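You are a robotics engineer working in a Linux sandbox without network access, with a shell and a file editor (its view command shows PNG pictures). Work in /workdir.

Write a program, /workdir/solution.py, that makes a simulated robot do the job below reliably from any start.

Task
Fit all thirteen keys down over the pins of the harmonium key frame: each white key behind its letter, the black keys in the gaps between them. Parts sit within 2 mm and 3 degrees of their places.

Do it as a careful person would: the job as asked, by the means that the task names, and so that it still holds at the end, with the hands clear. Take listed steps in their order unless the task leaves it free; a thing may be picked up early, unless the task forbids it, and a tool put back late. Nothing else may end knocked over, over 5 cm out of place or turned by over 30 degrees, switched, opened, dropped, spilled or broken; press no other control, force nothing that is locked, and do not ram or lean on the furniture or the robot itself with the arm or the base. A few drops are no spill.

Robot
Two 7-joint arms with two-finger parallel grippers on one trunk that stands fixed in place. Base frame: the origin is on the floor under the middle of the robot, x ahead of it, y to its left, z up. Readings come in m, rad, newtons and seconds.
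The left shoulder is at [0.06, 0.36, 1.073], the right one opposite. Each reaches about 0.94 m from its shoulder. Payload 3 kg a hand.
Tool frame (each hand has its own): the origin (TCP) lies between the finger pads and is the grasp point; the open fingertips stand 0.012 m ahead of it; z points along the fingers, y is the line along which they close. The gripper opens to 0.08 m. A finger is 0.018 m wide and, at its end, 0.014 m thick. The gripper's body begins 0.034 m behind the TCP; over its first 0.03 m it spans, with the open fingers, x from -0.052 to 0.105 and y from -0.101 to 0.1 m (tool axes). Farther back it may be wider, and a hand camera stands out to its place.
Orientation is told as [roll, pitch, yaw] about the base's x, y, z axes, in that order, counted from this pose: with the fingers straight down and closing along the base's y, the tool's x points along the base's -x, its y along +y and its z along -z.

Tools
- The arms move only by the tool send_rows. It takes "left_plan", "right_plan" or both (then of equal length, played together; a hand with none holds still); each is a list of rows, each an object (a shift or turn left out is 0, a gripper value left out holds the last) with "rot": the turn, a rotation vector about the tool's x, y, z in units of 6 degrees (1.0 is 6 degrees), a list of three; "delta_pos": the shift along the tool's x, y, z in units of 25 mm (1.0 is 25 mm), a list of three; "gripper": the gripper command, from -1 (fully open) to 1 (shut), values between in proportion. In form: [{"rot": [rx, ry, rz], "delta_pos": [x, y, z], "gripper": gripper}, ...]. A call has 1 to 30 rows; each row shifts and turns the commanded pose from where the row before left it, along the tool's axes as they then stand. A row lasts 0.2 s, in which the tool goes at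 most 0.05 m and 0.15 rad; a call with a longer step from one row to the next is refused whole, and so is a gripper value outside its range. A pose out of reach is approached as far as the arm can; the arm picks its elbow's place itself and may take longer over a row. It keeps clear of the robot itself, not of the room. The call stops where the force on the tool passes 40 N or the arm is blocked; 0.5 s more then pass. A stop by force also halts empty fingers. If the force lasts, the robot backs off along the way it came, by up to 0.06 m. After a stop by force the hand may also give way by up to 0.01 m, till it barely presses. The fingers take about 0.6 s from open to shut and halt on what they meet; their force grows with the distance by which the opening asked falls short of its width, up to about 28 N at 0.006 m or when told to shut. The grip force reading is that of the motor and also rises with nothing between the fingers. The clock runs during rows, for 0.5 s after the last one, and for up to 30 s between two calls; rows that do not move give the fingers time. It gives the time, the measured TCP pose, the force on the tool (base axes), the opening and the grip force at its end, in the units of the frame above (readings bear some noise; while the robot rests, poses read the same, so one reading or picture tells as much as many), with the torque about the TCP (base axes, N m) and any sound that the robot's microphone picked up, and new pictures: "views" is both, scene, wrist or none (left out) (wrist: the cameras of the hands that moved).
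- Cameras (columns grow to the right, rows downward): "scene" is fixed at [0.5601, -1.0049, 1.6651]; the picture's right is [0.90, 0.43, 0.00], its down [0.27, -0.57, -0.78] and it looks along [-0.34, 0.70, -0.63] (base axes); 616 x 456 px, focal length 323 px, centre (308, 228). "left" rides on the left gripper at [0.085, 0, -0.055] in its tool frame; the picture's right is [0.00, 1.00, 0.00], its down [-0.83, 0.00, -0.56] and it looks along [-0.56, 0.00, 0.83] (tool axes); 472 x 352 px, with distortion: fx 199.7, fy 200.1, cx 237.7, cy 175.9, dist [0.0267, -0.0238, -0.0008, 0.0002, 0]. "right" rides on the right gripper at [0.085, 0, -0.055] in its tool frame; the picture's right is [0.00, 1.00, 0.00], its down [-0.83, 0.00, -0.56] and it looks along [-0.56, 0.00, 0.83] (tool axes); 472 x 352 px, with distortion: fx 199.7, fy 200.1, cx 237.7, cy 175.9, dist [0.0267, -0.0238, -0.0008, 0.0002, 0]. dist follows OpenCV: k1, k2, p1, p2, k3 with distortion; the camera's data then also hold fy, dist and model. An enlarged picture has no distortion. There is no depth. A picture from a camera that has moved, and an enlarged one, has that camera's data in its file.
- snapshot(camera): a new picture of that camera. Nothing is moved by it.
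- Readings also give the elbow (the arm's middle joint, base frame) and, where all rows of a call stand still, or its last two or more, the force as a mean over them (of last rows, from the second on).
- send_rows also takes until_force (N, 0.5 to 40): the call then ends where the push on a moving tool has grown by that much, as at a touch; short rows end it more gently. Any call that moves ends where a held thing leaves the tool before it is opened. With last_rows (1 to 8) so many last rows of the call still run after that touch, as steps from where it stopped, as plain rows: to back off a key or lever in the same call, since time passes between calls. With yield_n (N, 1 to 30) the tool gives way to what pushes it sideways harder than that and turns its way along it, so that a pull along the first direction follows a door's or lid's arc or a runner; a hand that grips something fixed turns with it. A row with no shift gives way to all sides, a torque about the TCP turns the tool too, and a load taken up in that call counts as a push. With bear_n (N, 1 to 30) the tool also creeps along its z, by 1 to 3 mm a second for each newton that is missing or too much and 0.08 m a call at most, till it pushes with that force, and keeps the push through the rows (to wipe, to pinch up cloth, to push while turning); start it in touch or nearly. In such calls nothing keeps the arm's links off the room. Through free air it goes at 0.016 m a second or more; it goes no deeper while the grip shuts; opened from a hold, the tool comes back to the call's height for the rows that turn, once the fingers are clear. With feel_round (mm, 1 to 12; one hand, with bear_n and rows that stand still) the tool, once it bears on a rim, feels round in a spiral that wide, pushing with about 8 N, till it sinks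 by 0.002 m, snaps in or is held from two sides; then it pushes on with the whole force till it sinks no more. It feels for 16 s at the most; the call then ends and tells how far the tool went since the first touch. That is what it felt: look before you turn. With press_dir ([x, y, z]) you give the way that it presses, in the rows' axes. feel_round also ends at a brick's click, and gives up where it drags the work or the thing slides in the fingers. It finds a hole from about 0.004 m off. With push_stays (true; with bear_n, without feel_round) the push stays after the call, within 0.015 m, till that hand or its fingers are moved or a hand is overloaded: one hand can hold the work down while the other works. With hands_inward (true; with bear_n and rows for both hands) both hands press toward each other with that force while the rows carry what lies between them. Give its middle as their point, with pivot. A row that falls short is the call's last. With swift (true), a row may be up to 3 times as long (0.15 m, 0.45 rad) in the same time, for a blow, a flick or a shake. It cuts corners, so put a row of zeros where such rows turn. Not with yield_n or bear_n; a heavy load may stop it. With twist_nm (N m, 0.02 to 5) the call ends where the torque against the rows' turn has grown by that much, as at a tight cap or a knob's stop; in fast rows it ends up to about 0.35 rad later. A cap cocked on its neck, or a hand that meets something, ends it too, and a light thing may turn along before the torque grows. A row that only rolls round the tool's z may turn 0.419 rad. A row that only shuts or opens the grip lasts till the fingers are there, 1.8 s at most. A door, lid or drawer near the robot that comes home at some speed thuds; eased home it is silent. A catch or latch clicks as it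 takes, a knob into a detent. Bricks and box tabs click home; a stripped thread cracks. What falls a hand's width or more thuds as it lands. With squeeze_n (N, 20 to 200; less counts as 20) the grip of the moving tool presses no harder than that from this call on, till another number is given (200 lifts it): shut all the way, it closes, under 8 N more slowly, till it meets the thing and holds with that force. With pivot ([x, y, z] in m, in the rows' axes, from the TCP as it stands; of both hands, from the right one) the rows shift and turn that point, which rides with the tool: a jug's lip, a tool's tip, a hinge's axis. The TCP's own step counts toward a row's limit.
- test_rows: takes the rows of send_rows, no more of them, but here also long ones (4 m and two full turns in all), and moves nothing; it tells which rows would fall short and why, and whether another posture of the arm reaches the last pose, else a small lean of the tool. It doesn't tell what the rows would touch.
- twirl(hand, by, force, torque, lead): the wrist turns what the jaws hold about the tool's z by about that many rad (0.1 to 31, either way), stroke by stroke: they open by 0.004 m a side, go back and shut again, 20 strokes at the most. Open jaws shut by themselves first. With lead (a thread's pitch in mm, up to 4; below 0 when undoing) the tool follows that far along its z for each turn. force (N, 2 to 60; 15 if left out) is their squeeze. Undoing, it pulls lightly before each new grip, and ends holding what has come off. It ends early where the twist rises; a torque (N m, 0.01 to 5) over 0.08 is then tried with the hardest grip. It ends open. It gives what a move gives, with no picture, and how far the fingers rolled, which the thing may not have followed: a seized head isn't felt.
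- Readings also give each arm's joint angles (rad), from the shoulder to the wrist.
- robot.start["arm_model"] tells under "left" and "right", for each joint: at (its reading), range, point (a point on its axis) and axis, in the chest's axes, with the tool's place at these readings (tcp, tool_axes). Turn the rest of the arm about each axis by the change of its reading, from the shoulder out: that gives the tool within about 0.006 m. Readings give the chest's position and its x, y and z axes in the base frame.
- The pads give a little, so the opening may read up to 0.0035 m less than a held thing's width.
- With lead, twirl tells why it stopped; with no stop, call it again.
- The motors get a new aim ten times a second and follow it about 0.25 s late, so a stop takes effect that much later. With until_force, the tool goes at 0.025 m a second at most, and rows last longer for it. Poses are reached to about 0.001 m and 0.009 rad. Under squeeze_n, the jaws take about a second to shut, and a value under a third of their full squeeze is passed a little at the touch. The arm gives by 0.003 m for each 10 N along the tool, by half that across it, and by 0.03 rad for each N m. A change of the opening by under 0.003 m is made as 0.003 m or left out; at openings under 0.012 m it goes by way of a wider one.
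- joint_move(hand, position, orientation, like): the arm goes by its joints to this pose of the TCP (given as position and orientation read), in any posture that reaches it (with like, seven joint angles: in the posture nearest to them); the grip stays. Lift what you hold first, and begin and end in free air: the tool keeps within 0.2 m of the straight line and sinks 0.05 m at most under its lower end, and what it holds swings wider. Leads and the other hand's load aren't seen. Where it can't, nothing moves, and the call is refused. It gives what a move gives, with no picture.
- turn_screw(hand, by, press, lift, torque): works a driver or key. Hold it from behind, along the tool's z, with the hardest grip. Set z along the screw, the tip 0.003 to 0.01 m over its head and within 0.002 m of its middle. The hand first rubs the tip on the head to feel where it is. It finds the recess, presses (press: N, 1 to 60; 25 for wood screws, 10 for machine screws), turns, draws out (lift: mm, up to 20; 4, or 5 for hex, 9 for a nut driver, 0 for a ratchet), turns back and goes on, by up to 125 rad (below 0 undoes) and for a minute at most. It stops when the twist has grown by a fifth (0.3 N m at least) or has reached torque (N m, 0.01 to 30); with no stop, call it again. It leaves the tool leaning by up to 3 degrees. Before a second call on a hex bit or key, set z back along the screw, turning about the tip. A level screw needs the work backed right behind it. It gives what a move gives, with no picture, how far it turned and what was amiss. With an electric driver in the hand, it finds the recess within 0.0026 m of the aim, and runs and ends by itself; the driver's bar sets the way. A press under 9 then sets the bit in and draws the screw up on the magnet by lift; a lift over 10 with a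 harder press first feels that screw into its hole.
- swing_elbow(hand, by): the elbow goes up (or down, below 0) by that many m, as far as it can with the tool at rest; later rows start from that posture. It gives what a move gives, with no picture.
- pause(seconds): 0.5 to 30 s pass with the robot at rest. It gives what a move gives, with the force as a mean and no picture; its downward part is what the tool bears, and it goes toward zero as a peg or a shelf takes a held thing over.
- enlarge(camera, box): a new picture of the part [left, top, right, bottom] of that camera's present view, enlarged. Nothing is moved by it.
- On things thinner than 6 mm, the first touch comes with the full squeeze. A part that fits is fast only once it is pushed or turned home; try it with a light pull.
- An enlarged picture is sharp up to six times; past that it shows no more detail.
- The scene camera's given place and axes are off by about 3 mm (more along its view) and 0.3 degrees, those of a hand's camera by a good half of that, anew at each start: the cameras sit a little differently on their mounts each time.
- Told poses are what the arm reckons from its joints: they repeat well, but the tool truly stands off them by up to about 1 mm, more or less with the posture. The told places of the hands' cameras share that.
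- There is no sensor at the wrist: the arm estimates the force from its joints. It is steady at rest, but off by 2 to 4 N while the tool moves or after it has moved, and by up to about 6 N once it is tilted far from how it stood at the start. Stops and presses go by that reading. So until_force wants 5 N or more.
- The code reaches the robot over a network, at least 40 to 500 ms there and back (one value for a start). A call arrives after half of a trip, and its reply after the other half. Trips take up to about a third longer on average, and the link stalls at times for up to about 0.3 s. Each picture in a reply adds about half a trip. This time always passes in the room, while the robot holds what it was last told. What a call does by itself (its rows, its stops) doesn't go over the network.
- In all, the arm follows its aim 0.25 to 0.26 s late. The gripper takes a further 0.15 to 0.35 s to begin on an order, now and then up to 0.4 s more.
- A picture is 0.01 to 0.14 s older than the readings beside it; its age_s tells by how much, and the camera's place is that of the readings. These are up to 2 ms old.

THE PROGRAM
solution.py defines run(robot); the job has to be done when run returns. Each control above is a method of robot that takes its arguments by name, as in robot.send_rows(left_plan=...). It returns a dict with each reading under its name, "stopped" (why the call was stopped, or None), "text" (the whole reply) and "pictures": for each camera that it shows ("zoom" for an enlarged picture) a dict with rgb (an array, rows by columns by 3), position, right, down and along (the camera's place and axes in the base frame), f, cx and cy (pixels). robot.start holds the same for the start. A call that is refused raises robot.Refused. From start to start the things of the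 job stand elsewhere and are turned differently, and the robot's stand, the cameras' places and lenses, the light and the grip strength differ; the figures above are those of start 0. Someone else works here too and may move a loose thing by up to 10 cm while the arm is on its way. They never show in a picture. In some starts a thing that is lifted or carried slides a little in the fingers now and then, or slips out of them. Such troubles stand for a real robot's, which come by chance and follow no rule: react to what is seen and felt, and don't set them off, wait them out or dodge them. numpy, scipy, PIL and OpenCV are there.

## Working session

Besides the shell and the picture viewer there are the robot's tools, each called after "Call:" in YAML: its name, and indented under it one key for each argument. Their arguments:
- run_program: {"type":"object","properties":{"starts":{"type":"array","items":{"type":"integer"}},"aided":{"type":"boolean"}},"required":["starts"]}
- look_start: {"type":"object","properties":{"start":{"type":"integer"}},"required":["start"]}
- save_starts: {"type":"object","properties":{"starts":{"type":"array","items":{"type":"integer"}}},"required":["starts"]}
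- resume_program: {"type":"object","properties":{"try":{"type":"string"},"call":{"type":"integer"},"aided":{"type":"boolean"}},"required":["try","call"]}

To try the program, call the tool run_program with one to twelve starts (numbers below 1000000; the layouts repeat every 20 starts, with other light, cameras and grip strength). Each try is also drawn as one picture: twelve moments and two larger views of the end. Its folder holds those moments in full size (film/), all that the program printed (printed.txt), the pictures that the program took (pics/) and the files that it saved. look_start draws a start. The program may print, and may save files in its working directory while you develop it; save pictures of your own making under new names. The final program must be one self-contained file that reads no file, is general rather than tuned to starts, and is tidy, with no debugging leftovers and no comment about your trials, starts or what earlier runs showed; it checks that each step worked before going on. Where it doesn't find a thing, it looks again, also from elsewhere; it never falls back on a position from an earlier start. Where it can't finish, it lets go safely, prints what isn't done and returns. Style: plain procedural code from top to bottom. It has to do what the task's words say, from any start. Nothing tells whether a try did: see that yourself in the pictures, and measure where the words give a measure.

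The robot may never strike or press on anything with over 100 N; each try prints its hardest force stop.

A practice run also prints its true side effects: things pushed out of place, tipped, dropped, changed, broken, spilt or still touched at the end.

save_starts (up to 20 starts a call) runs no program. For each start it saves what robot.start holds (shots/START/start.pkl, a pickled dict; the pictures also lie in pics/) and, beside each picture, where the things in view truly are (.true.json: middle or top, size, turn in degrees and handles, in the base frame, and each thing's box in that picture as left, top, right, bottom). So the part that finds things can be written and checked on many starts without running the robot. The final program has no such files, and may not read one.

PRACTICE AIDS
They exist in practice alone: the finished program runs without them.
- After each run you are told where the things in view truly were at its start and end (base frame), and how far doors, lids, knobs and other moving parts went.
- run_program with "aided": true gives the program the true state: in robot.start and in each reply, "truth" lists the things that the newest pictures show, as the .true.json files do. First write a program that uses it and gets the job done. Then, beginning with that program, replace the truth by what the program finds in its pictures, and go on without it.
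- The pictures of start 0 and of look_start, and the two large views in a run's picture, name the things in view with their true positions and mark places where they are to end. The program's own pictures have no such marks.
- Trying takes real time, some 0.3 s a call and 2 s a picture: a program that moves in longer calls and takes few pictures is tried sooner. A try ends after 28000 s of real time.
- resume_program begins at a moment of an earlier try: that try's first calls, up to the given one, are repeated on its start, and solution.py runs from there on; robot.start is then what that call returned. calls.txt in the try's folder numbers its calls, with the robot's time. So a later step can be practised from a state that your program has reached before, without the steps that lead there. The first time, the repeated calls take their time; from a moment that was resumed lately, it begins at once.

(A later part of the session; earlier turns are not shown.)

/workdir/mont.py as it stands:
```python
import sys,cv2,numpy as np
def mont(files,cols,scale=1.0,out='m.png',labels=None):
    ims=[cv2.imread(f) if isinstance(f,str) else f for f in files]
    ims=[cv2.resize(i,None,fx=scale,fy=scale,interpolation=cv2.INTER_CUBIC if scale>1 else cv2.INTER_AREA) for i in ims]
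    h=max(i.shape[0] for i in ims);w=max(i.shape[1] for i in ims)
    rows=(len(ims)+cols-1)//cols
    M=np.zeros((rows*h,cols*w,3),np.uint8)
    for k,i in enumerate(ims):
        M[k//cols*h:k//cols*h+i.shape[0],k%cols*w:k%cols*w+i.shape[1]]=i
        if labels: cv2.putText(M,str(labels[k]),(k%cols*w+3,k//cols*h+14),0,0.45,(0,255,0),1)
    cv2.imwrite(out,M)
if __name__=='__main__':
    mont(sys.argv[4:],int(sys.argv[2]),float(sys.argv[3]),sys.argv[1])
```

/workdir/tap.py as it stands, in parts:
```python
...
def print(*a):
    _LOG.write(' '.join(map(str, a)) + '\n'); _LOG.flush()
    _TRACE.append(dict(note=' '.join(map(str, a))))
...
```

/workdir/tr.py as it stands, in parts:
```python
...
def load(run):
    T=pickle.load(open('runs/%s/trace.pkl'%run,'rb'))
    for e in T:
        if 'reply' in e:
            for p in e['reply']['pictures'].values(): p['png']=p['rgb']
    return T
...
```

```bash
cd /workdir && cat src/c_detect.py tap.py; ./build.sh
```

```text
# ---------------------------------------------------------------- spotting things in one picture

def overhead(view, height, cell=2 * MM, half=0.26):
    """The view redrawn on a level plane: picture, what of it is seen, and each cell's place."""
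    middle = view.pose[:2, 3] + 0.28 * view.pose[:2, 2]
    ticks = np.arange(-half, half, cell)
    places = np.stack(np.meshgrid(middle[0] + ticks, middle[1] + ticks, [height], indexing="ij"), -1)[:, :, 0]
    seen = in_sight(view, places[::2, ::2].reshape(-1, 3)).reshape(len(ticks[::2]), -1).astype(np.uint8)
    return sample(view.rgb, project(view, places)), cv2.resize(seen, places.shape[:2]), places


def chroma(rgb):
    """Colours as complex numbers: the angle is the hue, the size the saturation."""
    red, green, blue = np.moveaxis(rgb, -1, 0)
    return (red - (green + blue) / 2 + 0.866j * (green - blue)) / (rgb.max(-1) + 10)


def spot_frame(view):
    """Where the row of coloured dots on dark wood puts the frame, or None."""
    eye = view.pose[:3, 3]
    image, _, places = overhead(view, eye[2] - 0.28, 1.5 * MM)
    value = cv2.GaussianBlur(image.max(2), (0, 0), 0.8)
    spots = []
    for level in range(60, 250, 25):
        _, _, stats, middles = cv2.connectedComponentsWithStats((value > level).astype(np.uint8))
        wide, high, area = stats[:, 2:].T
        for spot in middles[(area > 25) & (area < 400) & (area > 0.4 * np.maximum(wide, high) ** 2)]:
            if all(norm(spot - other) > 3 for other in spots):
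                spots.append(spot)
    pairs = np.array([pair for pair in itertools.permutations(spots, 2) if 65 < norm(pair[0] - pair[1]) < 190])
    if not len(pairs):
        return None
    first, pitch = pairs[:, :1], (pairs[:, 1:] - pairs[:, :1]) / 7
    middles = first + np.arange(8)[:, None] * pitch
    rims = 0.28 * np.array([pitch, -pitch, pitch[..., ::-1] * [1, -1], pitch[..., ::-1] * [-1, 1]])
    dots = np.mean([sample(image, middles + rim) for rim in rims], 0)
    gaps = sample(image, middles[:, :7] + pitch / 2)
    seen, wanted = chroma(dots), np.exp(1j * np.radians([HUES[name] for name in WHITES]))
    seen, wanted = seen - seen.mean(1, keepdims=True), wanted - wanted.mean()
    score = (seen @ wanted.conj()).real / (norm(seen, axis=1) * norm(wanted) + 0.2)
    score *= np.median(gaps.max(2), 1) < 0.85 * np.median(dots.max(2), 1)
    if score.max() < 0.7:
        return None
    low, high = places[0, 0] + np.c_[pairs[score.argmax(), :, ::-1] * 1.5 * MM, [0, 0]]
    low, high = eye + (np.array([low, high]) - eye) * 2 * SLOT_Y["low C"] * MM / norm(low - high)
    yaw = np.arctan2(high[0] - low[0], low[1] - high[1])
    return pose_of((low + high) / 2, (0, 0, yaw)) @ shift(-DOTS_X * MM, 0, -DOTS_Z * MM)


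def spot_bars(view, bench, dark):
    """Bars of a key's size, the clearest first, as poses on the bench.

    White keys are paler than the wood.  Black ones may mirror a light, but stay greyer than it.
    """
    image, seen, places = overhead(view, bench + 0.02)
    red, _, blue = np.moveaxis(image, -1, 0)
    tone = -np.log(np.maximum(red - blue, 0) + 15) / 1.5 if dark else np.log(blue + 20)
    found = []
    for degrees in range(0, 180, 4):
        warp = cv2.getRotationMatrix2D(np.array(tone.shape) / 2, -degrees, 1)
        strips = cv2.blur(cv2.warpAffine(tone, warp, tone.shape), (5, 12))
        flanks = cv2.erode(strips, np.ones((1, 7)))
        ridge = strips - np.maximum(np.roll(flanks, 8, 1), np.roll(flanks, -8, 1))
        parts = np.array([np.roll(ridge, cells, 0) for cells in (-18, -6, 6, 18)])
        valid = cv2.erode(cv2.warpAffine(seen, warp, tone.shape), np.ones((45, 13)), borderValue=0)
        score = (parts.min(0) + parts.mean(0)) / 2 * valid
        for row, column in np.argwhere((score > 0.2) & (score == cv2.dilate(score, np.ones((31, 9))))):
            y, x = cv2.invertAffineTransform(warp) @ (column, row, 1) * 2 * MM
            found.append((score[row, column], pose_of(places[0, 0] + (x, y, -0.02), (0, 0, np.radians(degrees)))))
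    bars = []
    for _, bar in sorted(found, key=lambda item: -item[0]):
        if not any((np.abs(apply(inv(other), bar[:3, 3])[:2]) < (0.11, 0.018)).all() for other in bars):
            bars.append(bar)
    return bars


def colours_at(view, pose, points):
    return sample(view.rgb, project(view, apply(pose, points)))


def hue_error(view, name, pose, middle):
    """How far the dot at a place is from its letter's colour, from 0 to 1."""
    disc = np.vstack([circle(middle, radius, 0, 16)[:, :3] for radius in (3, 5, 7)])
    colour = chroma(colours_at(view, pose, disc)).mean()
    return abs(np.angle(colour * np.exp(-1j * np.radians(HUES[name])))) / np.pi


def colour_doubt(view, kind, pose):
    """How badly a key's colours disagree with the picture; it is taken off the share of matching edges."""
    if kind != "black":
        dot = MM * np.array([(22, 0, 20)])
        sight = apply(inv(pose), view.pose[:3, 3]) - dot[0]
        shows = sight[2] > 0.3 * norm(sight) and in_sight(view, apply(pose, dot))[0]
        return max(0.0, hue_error(view, kind, pose, dot[0] / MM) - 0.2) if shows else 0.0
    cap = colours_at(view, pose, MM * np.array(list(itertools.product(range(56, 135, 6), (-3, 3), (3, 12, 21, 30)))))
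    tail = colours_at(view, pose, line((165, 0, 15), (186, 0, 15))[:, :3])
    return 0.0 if np.percentile(cap.max(1), 5) < 0.55 * np.median(tail.max(1)) else 0.5


def fit_resting(view, kind, pose, screens=(), slack=1.0):
    """Fit a key that lies somewhere; slack is how far its height may be off, in mm."""
    pose, quality = fit([view], partial(key_edges, kind), pose, level_at(pose, key_middle(kind)),
                        (0.01, 0.01, slack * MM, 0.003, slack * 0.003, 0.05), screens)
    seen = in_sight(view, apply(pose, line((key_boxes(kind)[0, 0, 0] / MM, 0, 19), (190, 0, 19))[:, :3])).mean()
    return pose, quality * min(1.0, seen / 0.8) - colour_doubt(view, kind, pose)


def name_bar(view, dark, bar):
    """The upright key that best explains a bar, as (kind, pose, quality)."""
    guesses = []
    for place in (bar, bar @ turn(z=np.pi)):
        if dark:
            pose, _ = search([view], partial(key_edges, "black"), place @ shift(0.015) @ lying("black", 0), place,
                             (0.04, 0.008, 0, 0, 0, 0.06), 2 * MM)
            guesses.append(("black", *fit_resting(view, "black", pose)))
        else:
            head, _ = search([view], head_edges, place @ shift(-0.1), place, (0.075, 0.006, 0, 0, 0, 0.06), 2 * MM)
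            head, quality = fit([view], head_edges, head, head, (0.01, 0.01, 0.001, 0.003, 0.003, 0.1))
            guesses += [(kind, *fit_resting(view, kind, head)) for kind in WHITES if quality > 0.4]
    return max(guesses, key=lambda guess: guess[2], default=(None, bar, 0.0))


def along_sight(eye, pose, rises):
    """The poses of a bar that look the same from the eye, with its two ends raised by pairs of heights."""
    ends = apply(pose, [(-0.07, 0, 0), (0.07, 0, 0)])
    ends = ends + (eye - ends) / (eye - ends)[:, 2:] * np.asarray(rises)[..., None]
    way = (ends[:, 1] - ends[:, 0]) / norm(ends[:, 1] - ends[:, 0], axis=1)[:, None]
    poses = np.tile(pose, (len(ends), 1, 1))
    poses[:, :3, :3] = Rotation.from_rotvec(np.cross(pose[:3, 0], way)).as_matrix() @ pose[:3, :3]
    poses[:, :3, 3] = ends.mean(1)
    return poses


def guess_fallen(views, view, kind, bar):
    """Rough poses, the likeliest first, of a key that shows as a bar in one view: any way up, leaning or not."""
    edges_of, to_key = partial(fallen_edges, kind), shift(*-key_middle(kind))
    rises = list(itertools.product(np.arange(-0.016, 0.055, 0.004), repeat=2))
    guesses = []
    for flip, roll in itertools.product((0, np.pi), np.arange(8) * np.pi / 4):
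        axis = bar @ shift(z=0.02) @ turn(z=flip)
        pose, _ = search([view], edges_of, axis @ turn(x=roll) @ to_key, axis, (0.064, 0.009, 0, 0, 0, 0.08), 3 * MM)
        depths = along_sight(view.pose[:3, 3], pose @ inv(to_key), rises) @ to_key
        pose, _ = best_of(views, edges_of, pose, depths, 2.5 * MM)
        guesses.append(search(views, edges_of, pose, pose @ inv(to_key), (0.03, 0, 0, 0, 0, 0), 2 * MM))
    return [pose for pose, _ in sorted(guesses, key=lambda guess: -guess[1])]


def fit_fallen(views, kind, pose, screens):
    """Fit a key that may lie any way up to several views; gives its pose and the quality.

    Each view is judged apart, as it may be off by a millimetre or so.  Any long edge
    matches a key's sides, so its ends and marks have to match on their own.
    """
    def short_edges(eye):
        edges = edges_of(eye)
        return edges[np.abs(edges[:, 3]) < 0.9]

    edges_of, shares, counts = partial(fallen_edges, kind), [], []
    pose, _ = fit(views, edges_of, pose, pose @ shift(*key_middle(kind)),
                  (0.01, 0.01, 0.01, 0.3, 0.1, 0.1), screens, (5, 4, 3, 2, 1.5, 1))
    for view in views:
        at, whole = fit([view], edges_of, pose, pose, [MM] * 3 + [1e-5] * 3, screens, (1.5, 1, 0.8))
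        shares.append((whole, fit([view], short_edges, at, at, [1e-5] * 6, screens, [0.8])[1] + 0.1))
        counts.append(1 + len(expected_edges(view, edges_of, at, screens)[0]))
    return pose, np.average(shares, 0, counts).min() - min(colour_doubt(view, kind, pose) for view in views)




# ---- development recorder ----
import pickle as _pickle, builtins as _builtins, time as _time, traceback as _traceback
_LOG = open('log.txt', 'w')
_TRACE = []
_LIMIT = 1500
def print(*a):
    _LOG.write(' '.join(map(str, a)) + '\n'); _LOG.flush()
    _TRACE.append(dict(note=' '.join(map(str, a))))
def _keep(name, kw, r):
    d = {k: v for k, v in r.items() if k != 'pictures'}
    d['pictures'] = {c: {**p, 'rgb': cv2.imencode('.png', np.ascontiguousarray(p['rgb']))[1]} for c, p in (r.get('pictures') or {}).items()}
    _TRACE.append(dict(call=name, kw=kw, reply=d))
class _Tap:
    def __init__(self, robot):
        self._r = robot; self.Refused = robot.Refused; self.start = robot.start; _keep('start', {}, robot.start)
    def __getattr__(self, name):
        def f(**kw):
            if len(_TRACE) > _LIMIT: raise RuntimeError('too many calls')
            r = getattr(self._r, name)(**kw); _keep(name, kw, r); return r
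        return f
_run = run
def run(robot):
    try:
        _run(_Tap(robot))
    except Exception:
        print(_traceback.format_exc()); _builtins.print(_traceback.format_exc()[-600:])
    finally:
        _pickle.dump(_TRACE, open('trace.pkl', 'wb'))
1487 solution.py
```

Call:
run_program:
  starts: [212,216]
  aided: true

```text
start 212: the program ran to its end; ended at 597 s after 282 calls; force stops 0; side effects: none; picture: runs/026_start212/film.png
truly, at the start (base frame, m): harmonium key frame middle [0.719, -0.05, 0.826], turned -90.0 degrees; white low c key middle [0.726, -0.298, 0.81], turned -90.0 degrees; black key middle [0.743, 0.149, 0.816], turned -85.0 degrees; white d key middle [0.719, -0.454, 0.81], turned -95.0 degrees; black key middle [0.66, -0.249, 0.816], turned -78.0 degrees; white e key middle [0.714, 0.284, 0.81], turned -92.0 degrees; white f key middle [0.82, 0.396, 0.81], turned -86.0 degrees; black key middle [0.696, 0.339, 0.816], turned -85.0 degrees; white g key middle [0.784, 0.104, 0.81], turned -88.0 degrees; black key middle [0.735, -0.391, 0.816], turned -93.0 degrees; white a key middle [0.714, -0.199, 0.81], turned -90.0 degrees; black key middle [0.746, 0.247, 0.816], turned -90.0 degrees; white b key middle [0.728, -0.345, 0.81], turned -88.0 degrees; white high c key middle [0.753, 0.208, 0.81], turned -94.0 degrees
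truly, at the end (base frame, m): harmonium key frame middle [0.719, -0.05, 0.826], turned -90.0 degrees; white low c key middle [0.728, 0.033, 0.837], turned -90.0 degrees; black key middle [0.753, 0.023, 0.843], turned -90.0 degrees; white d key middle [0.727, 0.009, 0.837], turned -90.0 degrees; black key middle [0.753, -0.073, 0.843], turned -90.0 degrees; white e key middle [0.727, -0.014, 0.837], turned -90.0 degrees; white f key middle [0.728, -0.038, 0.837], turned -90.0 degrees; black key middle [0.696, 0.339, 0.816], turned -85.0 degrees; white g key middle [0.728, -0.062, 0.837], turned -90.0 degrees; black key middle [0.753, -0.046, 0.843], turned -90.0 degrees; white a key middle [0.727, -0.085, 0.837], turned -90.0 degrees; black key middle [0.752, -0.006, 0.843], turned -90.0 degrees; white b key middle [0.727, -0.109, 0.837], turned -90.0 degrees; white high c key middle [0.72, 0.201, 0.81], turned -90.0 degrees
truly, parts that move: music box lid turns from 0 (shut) to 100 (open) degrees: -0 at the start, -0 to -0 on the way, -0 at the end; lighter trigger slides from 0 (shut) to 3 (open) mm: -0 at the start, -0 to -0 on the way, -0 at the end; typewriter stop key slides from 0 (shut) to 12 (open) mm: -0 at the start, -0 to -0 on the way, -0 at the end; typewriter comma key slides from 0 (shut) to 12 (open) mm: -0 at the start, -0 to -0 on the way, -0 at the end; typewriter space bar slides from 0 (shut) to 10 (open) mm: -0 at the start, -0 to -0 on the way, -0 at the end; typewriter M key slides from 0 (shut) to 12 (open) mm: -0 at the start, -0 to -0 on the way, -0 at the end; music box crank turns from 0 (shut) to 360 (open) degrees: -0 at the start, -0 to -0 on the way, -0 at the end; typewriter V key slides from 0 (shut) to 12 (open) mm: -0 at the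 start, -0 to -0 on the way, -0 at the end

start 216: the program ran to its end; ended at 1426 s after 492 calls; force stops 0; side effects: none; picture: runs/026_start216/film.png
truly, at the start (base frame, m): harmonium key frame middle [0.616, -0.007, 0.826], turned -88.0 degrees; white low c key middle [0.601, -0.243, 0.81], turned -94.0 degrees; black key middle [0.69, 0.193, 0.816], turned -90.0 degrees; white d key middle [0.621, -0.399, 0.81], turned -87.0 degrees; black key middle [0.617, -0.198, 0.816], turned -93.0 degrees; white e key middle [0.63, 0.34, 0.81], turned -87.0 degrees; white f key middle [0.705, 0.46, 0.81], turned -90.0 degrees; black key middle [0.581, 0.424, 0.816], turned -92.0 degrees; white g key middle [0.61, 0.147, 0.81], turned -97.0 degrees; black key middle [0.661, -0.349, 0.816], turned -90.0 degrees; white a key middle [0.646, -0.15, 0.81], turned 93.0 degrees; black key middle [0.69, 0.293, 0.816], turned -85.0 degrees; white b key middle [0.61, -0.307, 0.81], turned -87.0 degrees; white high c key middle [0.587, 0.246, 0.81], turned -94.0 degrees; music box lid middle [0.867, 0.045, 0.882], turned to -0.0 degrees (shut 0.0, open 100.0); typewriter stop key middle [0.882, 0.308, 0.848], slid to -0.0 (shut 0.0, open 0.012)
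truly, at the end (base frame, m): harmonium key frame middle [0.616, -0.007, 0.826], turned -88.0 degrees; white low c key middle [0.622, 0.076, 0.837], turned -88.0 degrees; black key middle [0.647, 0.067, 0.843], turned -88.0 degrees; white d key middle [0.623, 0.052, 0.837], turned -88.0 degrees; black key middle [0.649, -0.002, 0.843], turned -88.0 degrees; white e key middle [0.623, 0.028, 0.837], turned -88.0 degrees; white f key middle [0.624, 0.004, 0.837], turned -88.0 degrees; black key middle [0.581, 0.424, 0.816], turned -92.0 degrees; white g key middle [0.625, -0.019, 0.837], turned -89.0 degrees; black key middle [0.661, -0.349, 0.816], turned -90.0 degrees; white a key middle [0.648, -0.172, 0.81], turned 100.0 degrees; black key middle [0.649, 0.038, 0.843], turned -89.0 degrees; white b key middle [0.626, -0.066, 0.837], turned -88.0 degrees; white high c key middle [0.627, -0.09, 0.837], turned -88.0 degrees; lighter trigger middle [0.775, -0.302, 0.83], slid to -0.0 (shut 0.0, open 0.003)
truly, parts that move: music box lid turns from 0 (shut) to 100 (open) degrees: -0 at the start, -0 to -0 on the way, -0 at the end; typewriter stop key slides from 0 (shut) to 12 (open) mm: -0 at the start, -0 to -0 on the way, -0 at the end; lighter trigger slides from 0 (shut) to 3 (open) mm: -0 at the start, -0 to -0 on the way, -0 at the end; typewriter space bar slides from 0 (shut) to 10 (open) mm: -0 at the start, -0 to -0 on the way, -0 at the end; typewriter M key slides from 0 (shut) to 12 (open) mm: -0 at the start, -0 to -0 on the way, -0 at the end; music box crank turns from 0 (shut) to 360 (open) degrees: -0 at the start, -0 to -0 on the way, -0 at the end; typewriter comma key slides from 0 (shut) to 12 (open) mm: -0 at the start, -0 to -0 on the way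, -0 at the end; typewriter C key slides from 0 (shut) to 12 (open) mm: -0 at the start, -0 to -0 on the way, -0 at the end
```

```bash
cd /workdir && grep -v -E '^\s+(frame|held|at |seated)' runs/026_start212/log.txt | cut -c1-170 | head -150
```

```text
  pads right [ 1.21 -0.54 -1.9 ] 0.97
  pads left [ 1.8  -0.18 -2.38] 0.96
  spotted B [ 0.727 -0.347  0.811] 2 roll 0 pitch 0 fails 0
  spotted D [ 0.719 -0.454  0.811] -5 roll 0 pitch 0 fails 0
  spotted black [ 0.736 -0.392  0.816] -3 roll 0 pitch 0 fails 0
  spotted A [ 0.714 -0.2    0.81 ] 0 roll 0 pitch 0 fails 0
  spotted low C [ 0.726 -0.298  0.81 ] 0 roll 0 pitch 0 fails 0
  spotted black [ 0.661 -0.25   0.815] 12 roll 0 pitch 0 fails 0
  spotted G [0.784 0.102 0.81 ] 2 roll 0 pitch 0 fails 0
  spotted black [0.744 0.148 0.816] 5 roll 0 pitch 0 fails 0
  spotted high C [0.751 0.207 0.811] -4 roll 0 pitch 0 fails 0
  spotted E [0.713 0.282 0.811] -2 roll 0 pitch 0 fails 0
  spotted black [0.746 0.246 0.816] 1 roll 0 pitch 0 fails 0
  spotted F [0.819 0.393 0.811] 4 roll 0 pitch 0 fails 0
  spotted black [0.697 0.338 0.815] 5 roll 0 pitch 0 fails 0
STEP A A right None q 0 t 36.2
    confirm A [ 0.1  1.  -0.3 -0.   0.3 -1.1] 1.0 -0.6
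    plan x 82 gap 5.6 margin 8
STEP B B right None q 0 t 85.8
    confirm B [ 1.   0.8 -1.2 -0.1  0.7 -0.5] 1.0 -0.5
    plan x 82 gap 3.1 margin 8
STEP G G left None q 0 t 54.7
    confirm G [ 0.5  1.  -0.9 -0.   4.5 -1. ] 1.0 -0.7
    plan x 82 gap 3.7 margin 8
STEP F F left None q 0 t 154.4
    confirm F [ 1.4  1.7 -1.   0.   4.3  0.5] 1.0 0.5
    plan x 82 gap 30.6 margin 8
STEP E E left None q 0 t 188.2
    confirm E [ 0.8  1.3 -0.3  0.1  5.1  1.6] 1.0 0.7
    plan x 82 gap -0.5 margin 8
STEP D D right None q 0 t 122.8
    confirm D [ 0.8  0.4 -1.   0.   0.8 -0.6] 0.99 -0.1
    plan x 82 gap 18.3 margin 8
STEP low C low C right None q 0 t 259.1
    confirm low C [-0.   0.6 -0.   0.   1.  -0.6] 1.0 -0.1
    plan x 82 gap 13.8 margin 8
STEP high C None left [0.68  0.096] q 0 t 226.6
    confirm high C [ 1.2  1.2 -0.8  0.1  5.8  0.2] 1.0 -0.2
    plan x 118 gap 3.8 margin 8
STEP high C None left [0.72  0.201] q 0 t 322.7
    confirm high C [ 0.3 -0.  -0.5  0.   2.8  0.5] 1.0 -0.5
    plan x 4 gap 10.3 margin 8
STEP high C None left [0.68  0.096] q 0 t 346.5
    confirm high C [-0.6  0.   0.  -0.   7.8 -0.8] 1.0 0.0
    plan x 90 gap 4.3 margin 8
STEP high C None left [0.72  0.201] q 0 t 369.3
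    confirm high C [ -0.6   0.7  -0.5  -0.1   3.5 -11.3] 1.0 -0.5
    plan x 4 gap 10.3 margin 8
STEP high C None left [0.68  0.096] q 0 t 393.2
    confirm high C [ 0.4  0.7 -0.7 -0.1  4.2  0.1] 1.0 -0.7
    plan x 90 gap 3.6 margin 8
STEP high C None left [0.72  0.201] q 0 t 415.6
    confirm high C [-1.1 -0.  -0.5 -0.   3.1 -1.7] 1.0 -0.5
    plan x 4 gap 10.3 margin 8
STEP black G# right None q 0 t 299.8
    confirm black [-0.3  0.5  0.6 -0.  -1.  -2.5] 0.98 -0.0
    plan x 102 gap 22.7 margin 8
STEP black C# left None q 0 t 444.8
    confirm black [ 0.2  1.1 -0.2 -0.2 -0.5 -4.9] 0.99 -0.5
    plan x 102 gap 17.0 margin 8
STEP black F# right None q 0 t 482.9
    confirm black [ 0.1  0.4 -0.3 -0.  -3.2 -2.1] 0.99 0.1
    plan x 102 gap 1000.0 margin 8
STEP black D# left None q 0 t 519.9
  posture right [ 0.375 -0.52  -0.56   2.51  -0.293  1.103  0.01 ] [-0.077 -0.457 -0.138  2.527 -0.07   1.07  -0.169]
    confirm black [ 0.6  1.6 -0.5  0.1 -1.2 -8. ] 1.0 -0.9
    plan x 102 gap 11.3 margin 8
Not fitted: high C, A#
```

```bash
cd /workdir && grep -v -E '^\s+(frame|held|at |seated)' runs/026_start216/log.txt | cut -c1-170 | head -190
```

```text
  pads right [0.71 0.76 0.28] 0.97
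  pads left [ 0.5  -0.58  1.36] 0.98
  spotted D [ 0.621 -0.4    0.811] 3 roll 0 pitch 0 fails 0
  spotted B [ 0.609 -0.308  0.811] 3 roll 0 pitch 0 fails 0
  spotted black [ 0.661 -0.35   0.816] 1 roll 0 pitch 0 fails 0
  spotted A [ 0.646 -0.151  0.811] -178 roll 0 pitch 0 fails 0
  spotted low C [ 0.601 -0.244  0.811] -4 roll 0 pitch 0 fails 0
  spotted black [ 0.618 -0.198  0.816] -2 roll 0 pitch 0 fails 0
  spotted G [0.61  0.146 0.811] -8 roll 0 pitch 0 fails 0
  spotted black [0.69  0.192 0.816] 0 roll 0 pitch 0 fails 0
  spotted high C [0.586 0.245 0.81 ] -4 roll 0 pitch 0 fails 0
  spotted E [0.63  0.338 0.81 ] 3 roll 0 pitch 0 fails 0
  spotted black [0.689 0.291 0.816] 5 roll 0 pitch 0 fails 0
  spotted F [0.704 0.457 0.811] -1 roll 0 pitch 0 fails 0
  spotted black [0.581 0.423 0.815] -2 roll 0 pitch 0 fails 0
STEP B B right None q 0 t 38.7
    confirm B [ 0.9  1.  -0.5 -0.1  2.7  0.5] 1.0 0.0
    plan x 82 gap 3.4 margin 4
STEP high C high C left None q 0 t 58.1
    confirm high C [0.6 1.  0.2 0.  5.3 0.1] 1.0 -0.5
    plan x 90 gap 20.8 margin 8
STEP A None right [ 0.617 -0.295] q 0 t 96.2
    confirm A [ 0.6 -1.3 -0.8  0.   2.9 -0.2] 1.0 -0.8
  DRAG [ 0.001 -0.024  0.   ]
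      short right stopped in row 15 (right hand): the force on the tool changed by as mu [ 0.7 -0.4 -4.7  0.  -4.5 -0.8] [-0.3, -1.1, 2.6]
      short right stopped in row 3 (right hand): the force on the tool changed by as muc [ 0.8 -0.5 -4.8  0.  -2.5 -0.8] [-1.1, 1.0, 2.0]
      short right None [-0.1  0.1  7.8 -0.   0.  -0. ] [-0.3, 0.5, -0.1]
    check low C [ 0.8  0.3 -0.8 -6.2 -0.7 -1.2] 0.99
    check black [ 0.4 -6.1  0.4 -0.2 -0.4 33.2] 0.88
  spotted A [ 0.648 -0.173  0.811] -170 roll 0 pitch 0 fails 0
STEP A A right None q 0 t 179.7
    confirm A [ 0.2 -0.4  0.2  0.   5.9 -1.6] 1.0 -0.2
    plan x 66 gap 3.5 margin 8
      short right stopped in row 8 (right hand): the force on the tool changed by as muc [  0.   -1.5 -28.6   4.    9.3  -0. ] [0.1, 0.1, 1.4]
      short right stopped in row 3 (right hand): the force on the tool changed by as muc [  0.4  -0.5 -27.7   7.   11.3   1.9] [-2.6, -1.3, 1.1]
      short right None [-4.1  0.9 -6.2 12.  12.  -5.1] [0.1, 1.2, 0.5]
  posture right [-0.606 -0.471  0.358  2.496  0.162  1.105 -0.365] [-0.108 -0.454 -0.11   2.527 -0.054  1.066 -0.182]
    check low C [ 0.1 -0.3 -0.5 -4.4 -0.6  0.5] 1.0
    check black [-0.2 -0.4 -0.3 -1.4 -2.   3.2] 0.91
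    fallen A 0.91
  spotted A [ 0.649 -0.172  0.81 ] -170 roll 0 pitch 0 fails 1
STEP A A right None q 0 t 221.9
    confirm A [ 1.5 -0.4  0.1  0.   2.   0.2] 1.0 -0.4
    plan x 66 gap 3.1 margin 8
      short right stopped in row 8 (right hand): the force on the tool changed by as muc [  0.5  -0.2 -28.    2.   14.8   1.6] [-0.4, -1.4, -0.1]
      short right stopped in row 3 (right hand): the force on the tool changed by as muc [  1.   -0.2 -28.8   3.    7.8   5.6] [-3.1, -0.6, 2.9]
      short right None [-3.9 -0.1 -4.1  3.  14.  -7. ] [-0.6, 1.7, 0.7]
  posture right [-0.75  -0.494  0.485  2.494  0.239  1.117 -0.433] [-0.108 -0.454 -0.11   2.527 -0.054  1.066 -0.182]
    check low C [-0.4  0.1  0.7 -2.5  0.8 -1.5] 0.98
    check black [-0.1 -0.   0.2  1.8 -0.7 -0.5] 0.93
    fallen A 0.9
  spotted A [ 0.649 -0.173  0.81 ] -170 roll 0 pitch 0 fails 2
STEP A A right None q 0 t 285.6
    confirm A [ 0.8 -0.5  0.7  0.1  6.6  0.1] 0.98 0.3
    plan x 66 gap 3.1 margin 8
      short right stopped in row 8 (right hand): the force on the tool changed by as muc [  1.8  -1.  -30.2   9.    9.5  -1.8] [-1.9, 0.6, 0.9]
      short right stopped in row 3 (right hand): the force on the tool changed by as muc [  1.3  -0.9 -27.5   2.1  14.5  -3.8] [-2.5, -0.7, 2.9]
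      short right None [-3.2  0.8 -5.7  5.  19.  -0. ] [-1.0, -0.7, 1.2]
  posture right [-0.747 -0.496  0.483  2.491  0.236  1.126 -0.421] [-0.108 -0.454 -0.11   2.527 -0.054  1.066 -0.182]
    check low C [ 0.3 -0.1 -0.4 -3.5  0.   0.7] 1.0
    check black [ 0.2  0.  -0.4 -1.2 -0.4  0.1] 0.93
    fallen A 0.92
  spotted A [ 0.649 -0.172  0.81 ] -170 roll 0 pitch 0 fails 3
STEP E E left None q 0 t 135.5
    confirm E [ 0.6  1.3  0.1 -0.   5.   0.6] 1.0 -0.1
    plan x 82 gap 7.2 margin 8
STEP F F left None q 0 t 410.3
    confirm F [ 1.4  2.  -0.9  0.   3.5  0.9] 1.0 -0.6
    plan x 82 gap 28.1 margin 8
STEP G G left None q 0 t 444.6
    confirm G [ 0.9  0.9 -0.2 -0.1  5.4  0.7] 0.97 -0.1
    plan x 82 gap 7.3 margin 8
STEP D D right None q 0 t 379.2
    confirm D [ 0.6  0.6 -0.3  0.   1.7  1. ] 1.0 -0.2
    plan x 82 gap 7.1 margin 8
STEP low C low C right None q 0 t 514.3
    confirm low C [-0.3  0.2  1.   0.1  2.8  0.4] 1.0 -0.2
    plan x 114 gap 2.7 margin 8
STEP A None right [ 0.617 -0.25 ] q 0 t 548.0
    confirm A [ 1.6 -0.6 -0.1 -0.   1.8  0.4] 1.0 -0.9
    plan x 4 gap 3.3 margin 8
      short right stopped in row 8 (right hand): the force on the tool changed by as muc [  0.5  -0.3 -27.4  -4.   10.8  -2.7] [-1.8, -0.6, 1.4]
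      short right stopped in row 5 (right hand): the force on the tool changed by as muc [ -0.2  -0.2 -19.   -4.    5.7   1.3] [-1.8, -0.3, 0.4]
  posture right [-0.569 -0.459  0.316  2.499  0.154  1.105 -0.358] [-0.108 -0.454 -0.11   2.527 -0.054  1.066 -0.182]
    check black [ 0.1  0.   0.1 -2.  -0.1 -1.1] 0.94
    fallen A 0.9
  spotted A [ 0.649 -0.173  0.81 ] -170 roll 1 pitch 0 fails 4
STEP A None right [ 0.617 -0.25 ] q 0 t 590.7
    confirm A [ 1.4 -0.5  0.4 -0.   4.   0.6] 1.0 0.0
    plan x 66 gap 3.1 margin 8
      short right stopped in row 8 (right hand): the force on the tool changed by as muc [  1.1  -0.8 -28.3   4.   16.7  -1.4] [-2.5, -0.3, 0.9]
      short right stopped in row 3 (right hand): the force on the tool changed by as muc [  0.4  -0.6 -28.3   7.   11.7   1.6] [-0.6, -1.2, 1.3]
      short right None [-3.9  1.  -5.7  5.  12.  -5. ] [-0.6, 0.9, 1.1]
  posture right [-0.75  -0.499  0.487  2.492  0.241  1.119 -0.431] [-0.108 -0.454 -0.11   2.527 -0.054  1.066 -0.182]
    check black [-0.1 -0.1 -0.3  1.2 -0.2  2.3] 0.94
    fallen A 0.92
  spotted A [ 0.649 -0.172  0.81 ] -170 roll 0 pitch 0 fails 5
STEP black C# left None q 0 t 482.3
    confirm black [ 0.3  1.4  0.3 -0.2  1.4 -3.4] 0.99 -0.5
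    plan x 102 gap 15.7 margin 8
STEP black D# left None q 0 t 707.1
    confirm black [ 0.9  1.7  0.2 -0.2  1.7 -3.1] 0.98 -0.3
    plan x 102 gap 51.3 margin 8
      short left stopped in row 6 (left hand): the held thing left the tool; the comman [-51.4 166.7  -2.8  -4.1   2.5 -40.7] [0.6, 2.0, -1.6]
  SLIPPED OUT [0.648 0.204 0.911]
  spotted black [0.675 0.248 0.815] 4 roll 0 pitch 0 fails 0
STEP black D# left None q 0 t 746.7
    confirm black [-0.4 -0.1  0.5  0.2  0.7 -0.4] 0.97 -0.7
    plan x 102 gap 1000.0 margin 8
STEP black F# right None q 0 t 736.6
    confirm black [-0.1  0.6  0.9 -0.7  1.7 -1.5] 0.97 -0.0
    plan x 102 gap 4.4 margin 8
STEP A None right [ 0.617 -0.165] q 0 t 817.0
    confirm A [ 1.9 -0.5 -0.2  0.   0.5 -0.6] 1.0 -0.8
    plan x 62 gap 9.9 margin 8
      short right stopped in row 6 (right hand): the force on the tool changed by as muc [  1.2  -0.3 -36.4  -2.    9.5  -0.2] [-0.6, 0.2, 1.6]
      short right stopped in row 3 (right hand): the force on the tool changed by as muc [  0.3  -0.7 -35.    0.    6.5  -2.2] [-1.1, -1.7, -0.3]
  posture right [-0.717 -0.499  0.456  2.508  0.234  1.105 -0.421] [-0.108 -0.454 -0.11   2.527 -0.054  1.066 -0.182]
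    fallen A 0.93
    fallen A 0.93
    fallen A 0.93
    fallen A 0.93
    fallen A 0.93
    fallen A 0.93
    fallen A 0.69
    fallen A 0.69
    fallen A 0.69
    fallen A 0.61
    fallen A 0.57
    fallen A 0.56
    fallen A 0.56
    fallen A 0.55
    fallen A 0.93
    fallen A 0.93
    fallen A 0.93
    fallen A 0.93
    fallen A 0.93
    fallen A 0.93
    fallen A 0.69
    fallen A 0.69
    fallen A 0.69
    fallen A 0.58
    fallen A 0.58
    fallen A 0.57
    fallen A 0.57
    fallen A 0.56
    fallen A 0.97
    fallen A 0.97
    fallen A 0.97
    fallen A 0.97
    fallen A 0.97
    fallen A 0.97
    fallen A 0.63
    fallen A 0.62
    fallen A 0.62
    fallen A 0.59
    fallen A 0.56
    fallen A 0.56
    fallen A 0.58
    fallen A 0.92
    fallen A 0.92
    fallen A 0.92
    fallen A 0.92
    fallen A 0.92
    fallen A 0.92
    fallen A 0.7
    fallen A 0.69
    fallen A 0.69
    fallen A 0.59
    fallen A 0.58
    fallen A 0.57
    fallen A 0.57
    fallen A 0.96
    fallen A 0.96
    fallen A 0.96
    fallen A 0.96
    fallen A 0.96
    fallen A 0.96
    fallen A 0.63
    fallen A 0.61
    fallen A 0.57
    fallen A 0.57
    fallen A 0.56
    fallen A 0.93
    fallen A 0.93
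    fallen A 0.93
    fallen A 0.93
    fallen A 0.93
    fallen A 0.93
    fallen A 0.68
```

```bash
cd /workdir && cat tr.py; python3 tr.py 026_start216 "plan x 66" 4 10 0 | cut -c1-220; python3 - <<'E'
import pickle
T=pickle.load(open('runs/026_start216/trace.pkl','rb'))
print(T[0]['reply']['arm_model']['right']['range'])
E
```

```text
import sys,pickle,cv2,numpy as np
from mont import mont
def load(run):
    T=pickle.load(open('runs/%s/trace.pkl'%run,'rb'))
    for e in T:
        if 'reply' in e:
            for p in e['reply']['pictures'].values(): p['png']=p['rgb']
    return T
def pic(p):
    if p['rgb'].ndim!=3: p['rgb']=cv2.imdecode(p['png'],1)
    return p
def moves(T,thr=0.006):
    seen=[]
    for i,e in enumerate(T):
        for t in (e.get('reply',{}).get('truth') or []):
            if 'size' not in t or not ('key' in t['name'] or 'lighter' in t['name'] or 'jug' in t['name']) or 'typew' in t['name']: continue
            c=np.array(t['centre'])
            if not any(n==t['name'] and np.abs(c-a).max()<thr and abs(tl-t.get('tilt',0))<3 for n,a,tl in seen):
                seen.append((t['name'],c,t.get('tilt',0))); yield i,t
if __name__=='__main__':
    T=load(sys.argv[1]); pat=sys.argv[2]; b,a=int(sys.argv[3]),int(sys.argv[4])
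    i0=[i for i,e in enumerate(T) if pat in e.get('note','')][int(sys.argv[5]) if len(sys.argv)>5 else 0]
    M={}
    for i,t in moves(T,0.003): M.setdefault(i,[]).append(t)
    ims=[];lab=[]
    for i in range(max(0,i0-b),min(len(T),i0+a)):
        e=T[i]
        if 'note' in e: print(i,e['note'][:150].replace('the force on the tool changed by as much as was asked; the commanded pose now lies on the','force'))
        else:
            r=e['reply']; h='left' if 'left_plan' in e['kw'] else 'right'
            if e['call']=='send_rows': print(i,'   t',r.get('time'),r.get(h+'_position'),r.get(h+'_width'),[l for l in r['text'].split('\n') if 'sound' in l or 'hear' in l or 'thud' in l])
            for t in M.get(i,[]): print('        TRUTH',t['name'],t['centre'],t['yaw'],t.get('tilt'))
            for c,p in r['pictures'].items():
                if c!='zoom' or len(sys.argv)>6: ims.append(pic(p)['rgb'][...,::-1].copy()); lab.append(i)
    if ims: mont(ims[-12:],4 if len(ims)>6 else 3,1,'v/a.png',lab[-12:])
134 STEP A A right None q 0 t 179.7
135    t 189.4 [0.6604, -0.1681, 0.9133] 0.0209 []
136    t 190.6 [0.6612, -0.1687, 0.8838] 0.0209 []
137     confirm A [ 0.2 -0.4  0.2  0.   5.9 -1.6] 1.0 -0.2
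138     plan x 66 gap 3.5 margin 8
139    t 192.5 [0.6756, -0.1647, 0.8785] 0.0209 []
140    t 194.7 [0.6753, -0.1638, 0.853] 0.0209 []
141       short right stopped in row 8 (right hand): the force on the tool changed by as muc [  0.   -1.5 -28.6   4.    9.3  -0. ] [0.1, 0.1, 1.4]
142    t 195.7 [0.6754, -0.1649, 0.856] 0.0209 []
143    t 196.9 [0.6758, -0.1647, 0.8521] 0.0209 []
144       short right stopped in row 3 (right hand): the force on the tool changed by as muc [  0.4  -0.5 -27.7   7.   11.3   1.9] [-2.6, -1.3, 1.1]
145    t 197.8 [0.6757, -0.1647, 0.8547] 0.0209 []
146    t 198.8 [0.6758, -0.1646, 0.8842] 0.0209 []
147    t 205.4 [0.4539, -0.4494, 1.0792] 0.0209 []
[[-2.86234, 2.86234], [-1.72788, 1.72788], [-2.86234, 2.86234], [0.10472, 3.03687], [-2.86234, 2.86234], [-0.57596, 3.12414], [-3.64774, 2.07694]]
```

View /workdir/runs/026_start216/film.png

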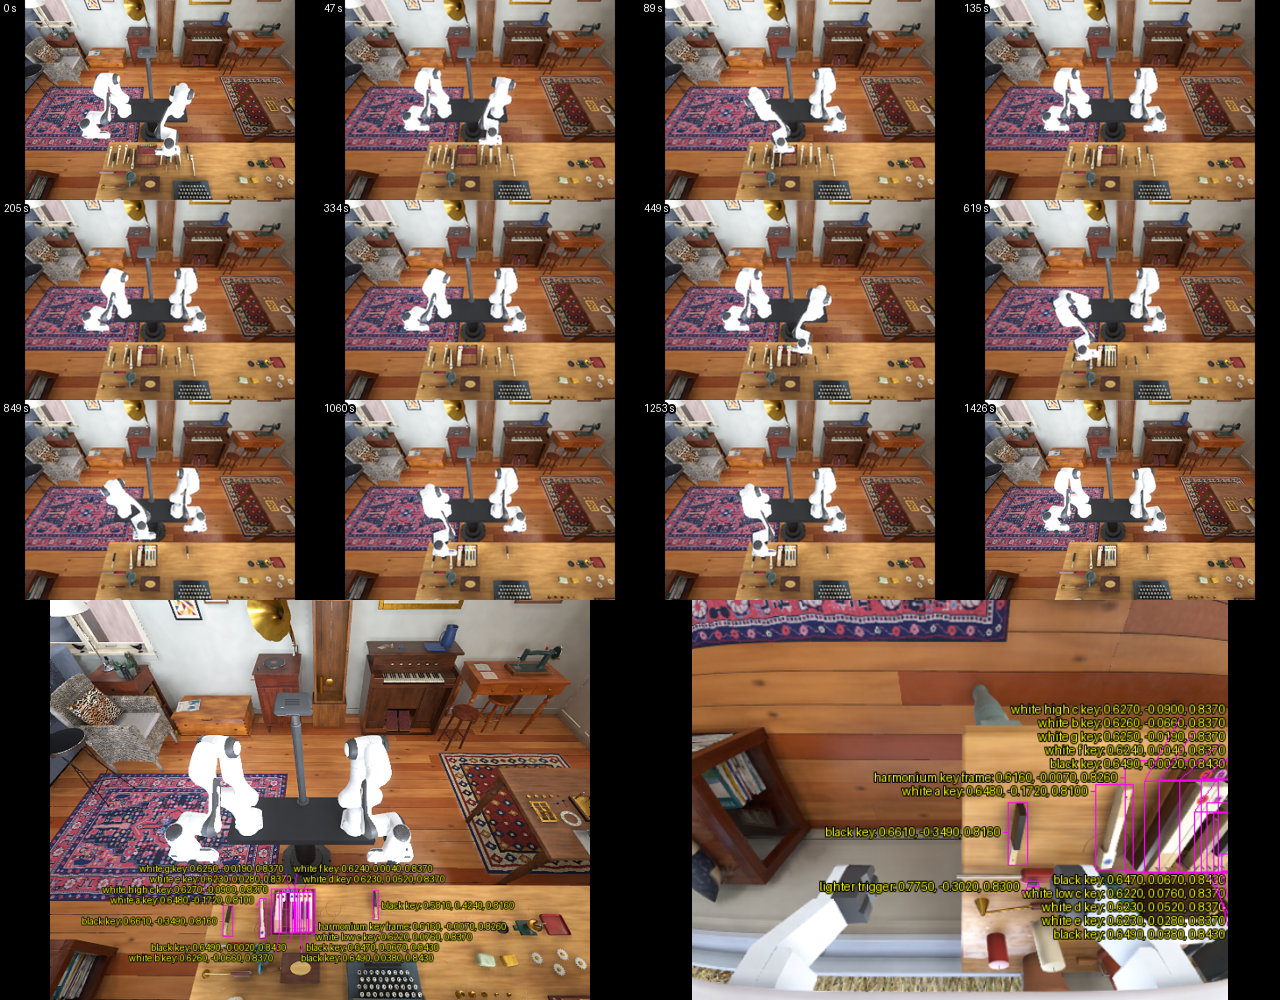

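View /workdir/v/a.png

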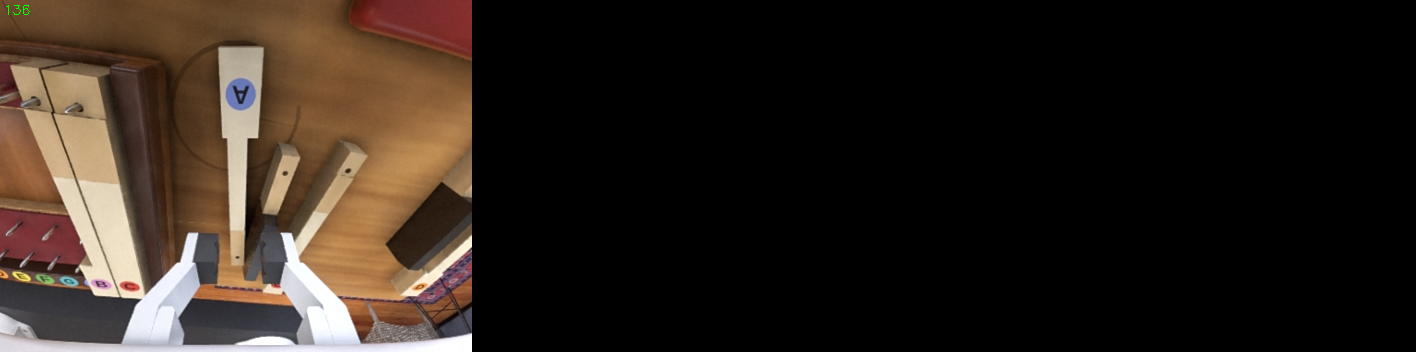

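```bash
cd /workdir && python3 - <<'E'
import pickle
T=pickle.load(open('runs/026_start216/trace.pkl','rb'))
for i in range(134,149):
    e=T[i]
    if 'reply' in e:
        r=e['reply']; print(i,r['right_position'],r['right_orientation'],r['right_joint angles'],r['right_ft_force'],r['right_ft_torque'], r['right_elbow'])
seen={}
for e in T:
    for t in (e.get('reply',{}).get('truth') or []):
        if 'key' not in t['name']: seen.setdefault(t['name'],t)
for n,t in seen.items(): print(n,{k:v for k,v in t.items() if k in('centre','size','top','yaw')})
E
ls shots/16/ shots/16/pics 2>/dev/null
```

```text
135 [0.6604, -0.1681, 0.9133] [0.003, -0.002, -2.967] [-0.208, 0.506, 0.564, 1.885, -0.356, 0.853, -2.779] [-0.2, 0.7, 0.7] [-0.04, -0.11, 0.02] [0.2788, -0.361, 1.3159]
136 [0.6612, -0.1687, 0.8838] [0.003, -0.002, -2.967] [-0.19, 0.557, 0.539, 1.89, -0.393, 0.803, -2.756] [-2.1, -1.4, 1.3] [0.19, -0.29, 0.01] [0.291, -0.3609, 1.304]
139 [0.6756, -0.1647, 0.8785] [-0.005, 0.002, -2.967] [-0.176, 0.606, 0.531, 1.827, -0.4, 0.815, -2.761] [-1.9, -0.7, 0.9] [0.04, -0.35, 0.0] [0.302, -0.361, 1.292]
140 [0.6753, -0.1638, 0.853] [-0.004, 0.014, -2.969] [-0.159, 0.646, 0.506, 1.836, -0.435, 0.756, -2.735] [0.1, 0.1, 1.4] [0.07, 0.0, 0.01] [0.3108, -0.36, 1.2819]
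142 [0.6754, -0.1649, 0.856] [-0.005, 0.006, -2.969] [-0.162, 0.644, 0.51, 1.831, -0.426, 0.773, -2.744] [-0.3, 0.8, 0.2] [-0.14, -0.07, -0.1] [0.3101, -0.36, 1.2829]
143 [0.6758, -0.1647, 0.8521] [-0.007, 0.016, -2.971] [-0.162, 0.648, 0.506, 1.836, -0.433, 0.752, -2.737] [-2.6, -1.3, 1.1] [0.16, -0.57, -0.13] [0.311, -0.361, 1.2811]
145 [0.6757, -0.1647, 0.8547] [-0.002, 0.005, -2.97] [-0.159, 0.646, 0.508, 1.829, -0.431, 0.771, -2.737] [-0.6, -0.6, -0.6] [0.07, -0.13, -0.02] [0.311, -0.3601, 1.2819]
146 [0.6758, -0.1646, 0.8842] [0.005, -0.012, -2.965] [-0.175, 0.602, 0.536, 1.812, -0.4, 0.85, -2.763] [-1.2, 0.4, -0.1] [-0.09, -0.12, -0.04] [0.301, -0.3601, 1.2931]
147 [0.4539, -0.4494, 1.0792] [-0.012, 0.012, 0.004] [-0.606, -0.471, 0.358, 2.496, 0.162, 1.105, -0.363] [0.0, 1.1, 0.5] [-0.11, -0.01, 0.0] [0.0149, -0.2939, 1.3901]
148 [0.4541, -0.4491, 1.0792] [-0.012, 0.012, 0.005] [-0.606, -0.471, 0.358, 2.496, 0.162, 1.105, -0.365] [0.1, 1.2, 0.5] [-0.11, 0.02, 0.0] [0.0149, -0.2939, 1.3901]
music box lid {'centre': [0.867, 0.045, 0.882]}
lighter trigger {'centre': [0.775, -0.302, 0.83]}
plant jug {'centre': [0.834, -0.135, 0.86], 'size': [0.124, 0.082, 0.121], 'yaw': 0.0}
long gas lighter {'centre': [0.775, -0.334, 0.812], 'size': [0.253, 0.03, 0.024], 'yaw': -90.0}
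walnut music box {'centre': [0.87, 0.045, 0.837], 'size': [0.17, 0.11, 0.075], 'yaw': -90.0}
typewriter space bar {'centre': [0.854, 0.42, 0.839]}
music box crank {'centre': [0.87, -0.08, 0.825]}
shots/16/:
pics
start.pkl

shots/16/pics:
000_left.json
000_left.png
000_left.true.json
000_right.json
000_right.png
000_right.true.json
000_scene.json
000_scene.png
000_scene.true.json
```

```bash
cd /workdir && python3 - <<'E'
import json,glob,numpy as np
for s in range(20):
    th={}
    for f in glob.glob('shots/%d/pics/*.true.json'%s):
        d=json.load(open(f))
        d=d if isinstance(d,list) else d.get('things',d)
        for t in d:
            th[(t['name'],tuple(np.round(t.get('centre',t.get('top',[0,0,0])),2)))]=t
    fr=[t for (n,_),t in th.items() if 'frame' in n][0]
    out=[]
    for (n,_),t in th.items():
        if 'size' in t and 'white' not in n and 'black' not in n and 'frame' not in n:
            c=np.array(t['centre']); sz=t['size']; y=np.radians(t['yaw'])
            ex=abs(np.cos(y))*sz[0]/2+abs(np.sin(y))*sz[1]/2; ey=abs(np.sin(y))*sz[0]/2+abs(np.cos(y))*sz[1]/2
            if c[1]-fr['centre'][1]<0.65: out.append('%s near %.0f y %.0f..%.0f top %.0f'%(n.split()[-1],1000*(c[0]-ex-fr['centre'][0]),1000*(c[1]-ey-fr['centre'][1]),1000*(c[1]+ey-fr['centre'][1]),1000*(c[2]+sz[2]/2-0.8)))
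    rev=[(n,round(1000*(t['centre'][0]-fr['centre'][0])),round(1000*(t['centre'][1]-fr['centre'][1]))) for (n,_),t in th.items() if ('white' in n or 'black' in n) and t['yaw']>0]
    ks=[t['centre'][0]-fr['centre'][0] for (n,_),t in th.items() if ('white' in n or 'black' in n)]
    print(s,fr['centre'],fr['yaw'],len(ks),'keys x %.0f..%.0f'%(1000*min(ks),1000*max(ks)),rev,'\n     ',out)
E
```

```text
0 [0.598, -0.044, 0.826] -92.0 13 keys x -11..115 [] 
      ['lighter near 162 y -466..-214 top 24']
1 [0.603, 0.006, 0.826] -86.0 13 keys x -6..100 [] 
      ['box near 212 y -46..124 top 74']
2 [0.721, -0.149, 0.826] -90.0 13 keys x -28..97 [('white f key', -24, 458)] 
      []
3 [0.686, 0.054, 0.826] -87.0 13 keys x -51..71 [] 
      ['lighter near 124 y -464..-211 top 24']
4 [0.655, 0.007, 0.826] -88.0 13 keys x -1..125 [] 
      []
5 [0.708, -0.09, 0.826] -92.0 13 keys x -20..95 [] 
      []
6 [0.637, -0.052, 0.826] -90.0 13 keys x -29..38 [] 
      ['lighter near 123 y -458..-206 top 24']
7 [0.627, -0.007, 0.826] -87.0 13 keys x -19..86 [('white d key', -1, -405)] 
      ['box near 188 y -33..137 top 74']
8 [0.639, -0.059, 0.826] 93.0 13 keys x -58..58 [] 
      ['lighter near 121 y -451..-198 top 24']
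9 [0.622, -0.103, 0.826] -97.0 13 keys x -37..94 [] 
      ['box near 193 y -37..133 top 74']
10 [0.683, 0.046, 0.826] -88.0 13 keys x -40..92 [] 
      ['box near 182 y -36..134 top 74']
11 [0.675, -0.103, 0.826] -88.0 13 keys x -38..65 [] 
      ['lighter near 135 y -458..-205 top 24']
12 [0.719, -0.05, 0.826] -90.0 13 keys x -59..101 [] 
      ['box near 196 y -40..130 top 74']
13 [0.639, -0.049, 0.826] -85.0 13 keys x -54..103 [] 
      []
14 [0.689, -0.006, 0.826] -90.0 13 keys x -45..58 [('black key', -7, 315)] 
      []
15 [0.607, 0.053, 0.826] -90.0 13 keys x -17..88 [] 
      ['lighter near 153 y -463..-210 top 24']
16 [0.616, -0.007, 0.826] -88.0 13 keys x -35..90 [('white a key', 30, -143)] 
      ['lighter near 144 y -454..-200 top 24']
17 [0.61, -0.049, 0.826] -88.0 13 keys x -25..92 [] 
      []
18 [0.634, -0.101, 0.826] -91.0 13 keys x -46..59 [] 
      []
19 [0.679, -0.152, 0.826] -94.0 13 keys x -42..61 [] 
      ['lighter near 131 y -458..-206 top 24']
```

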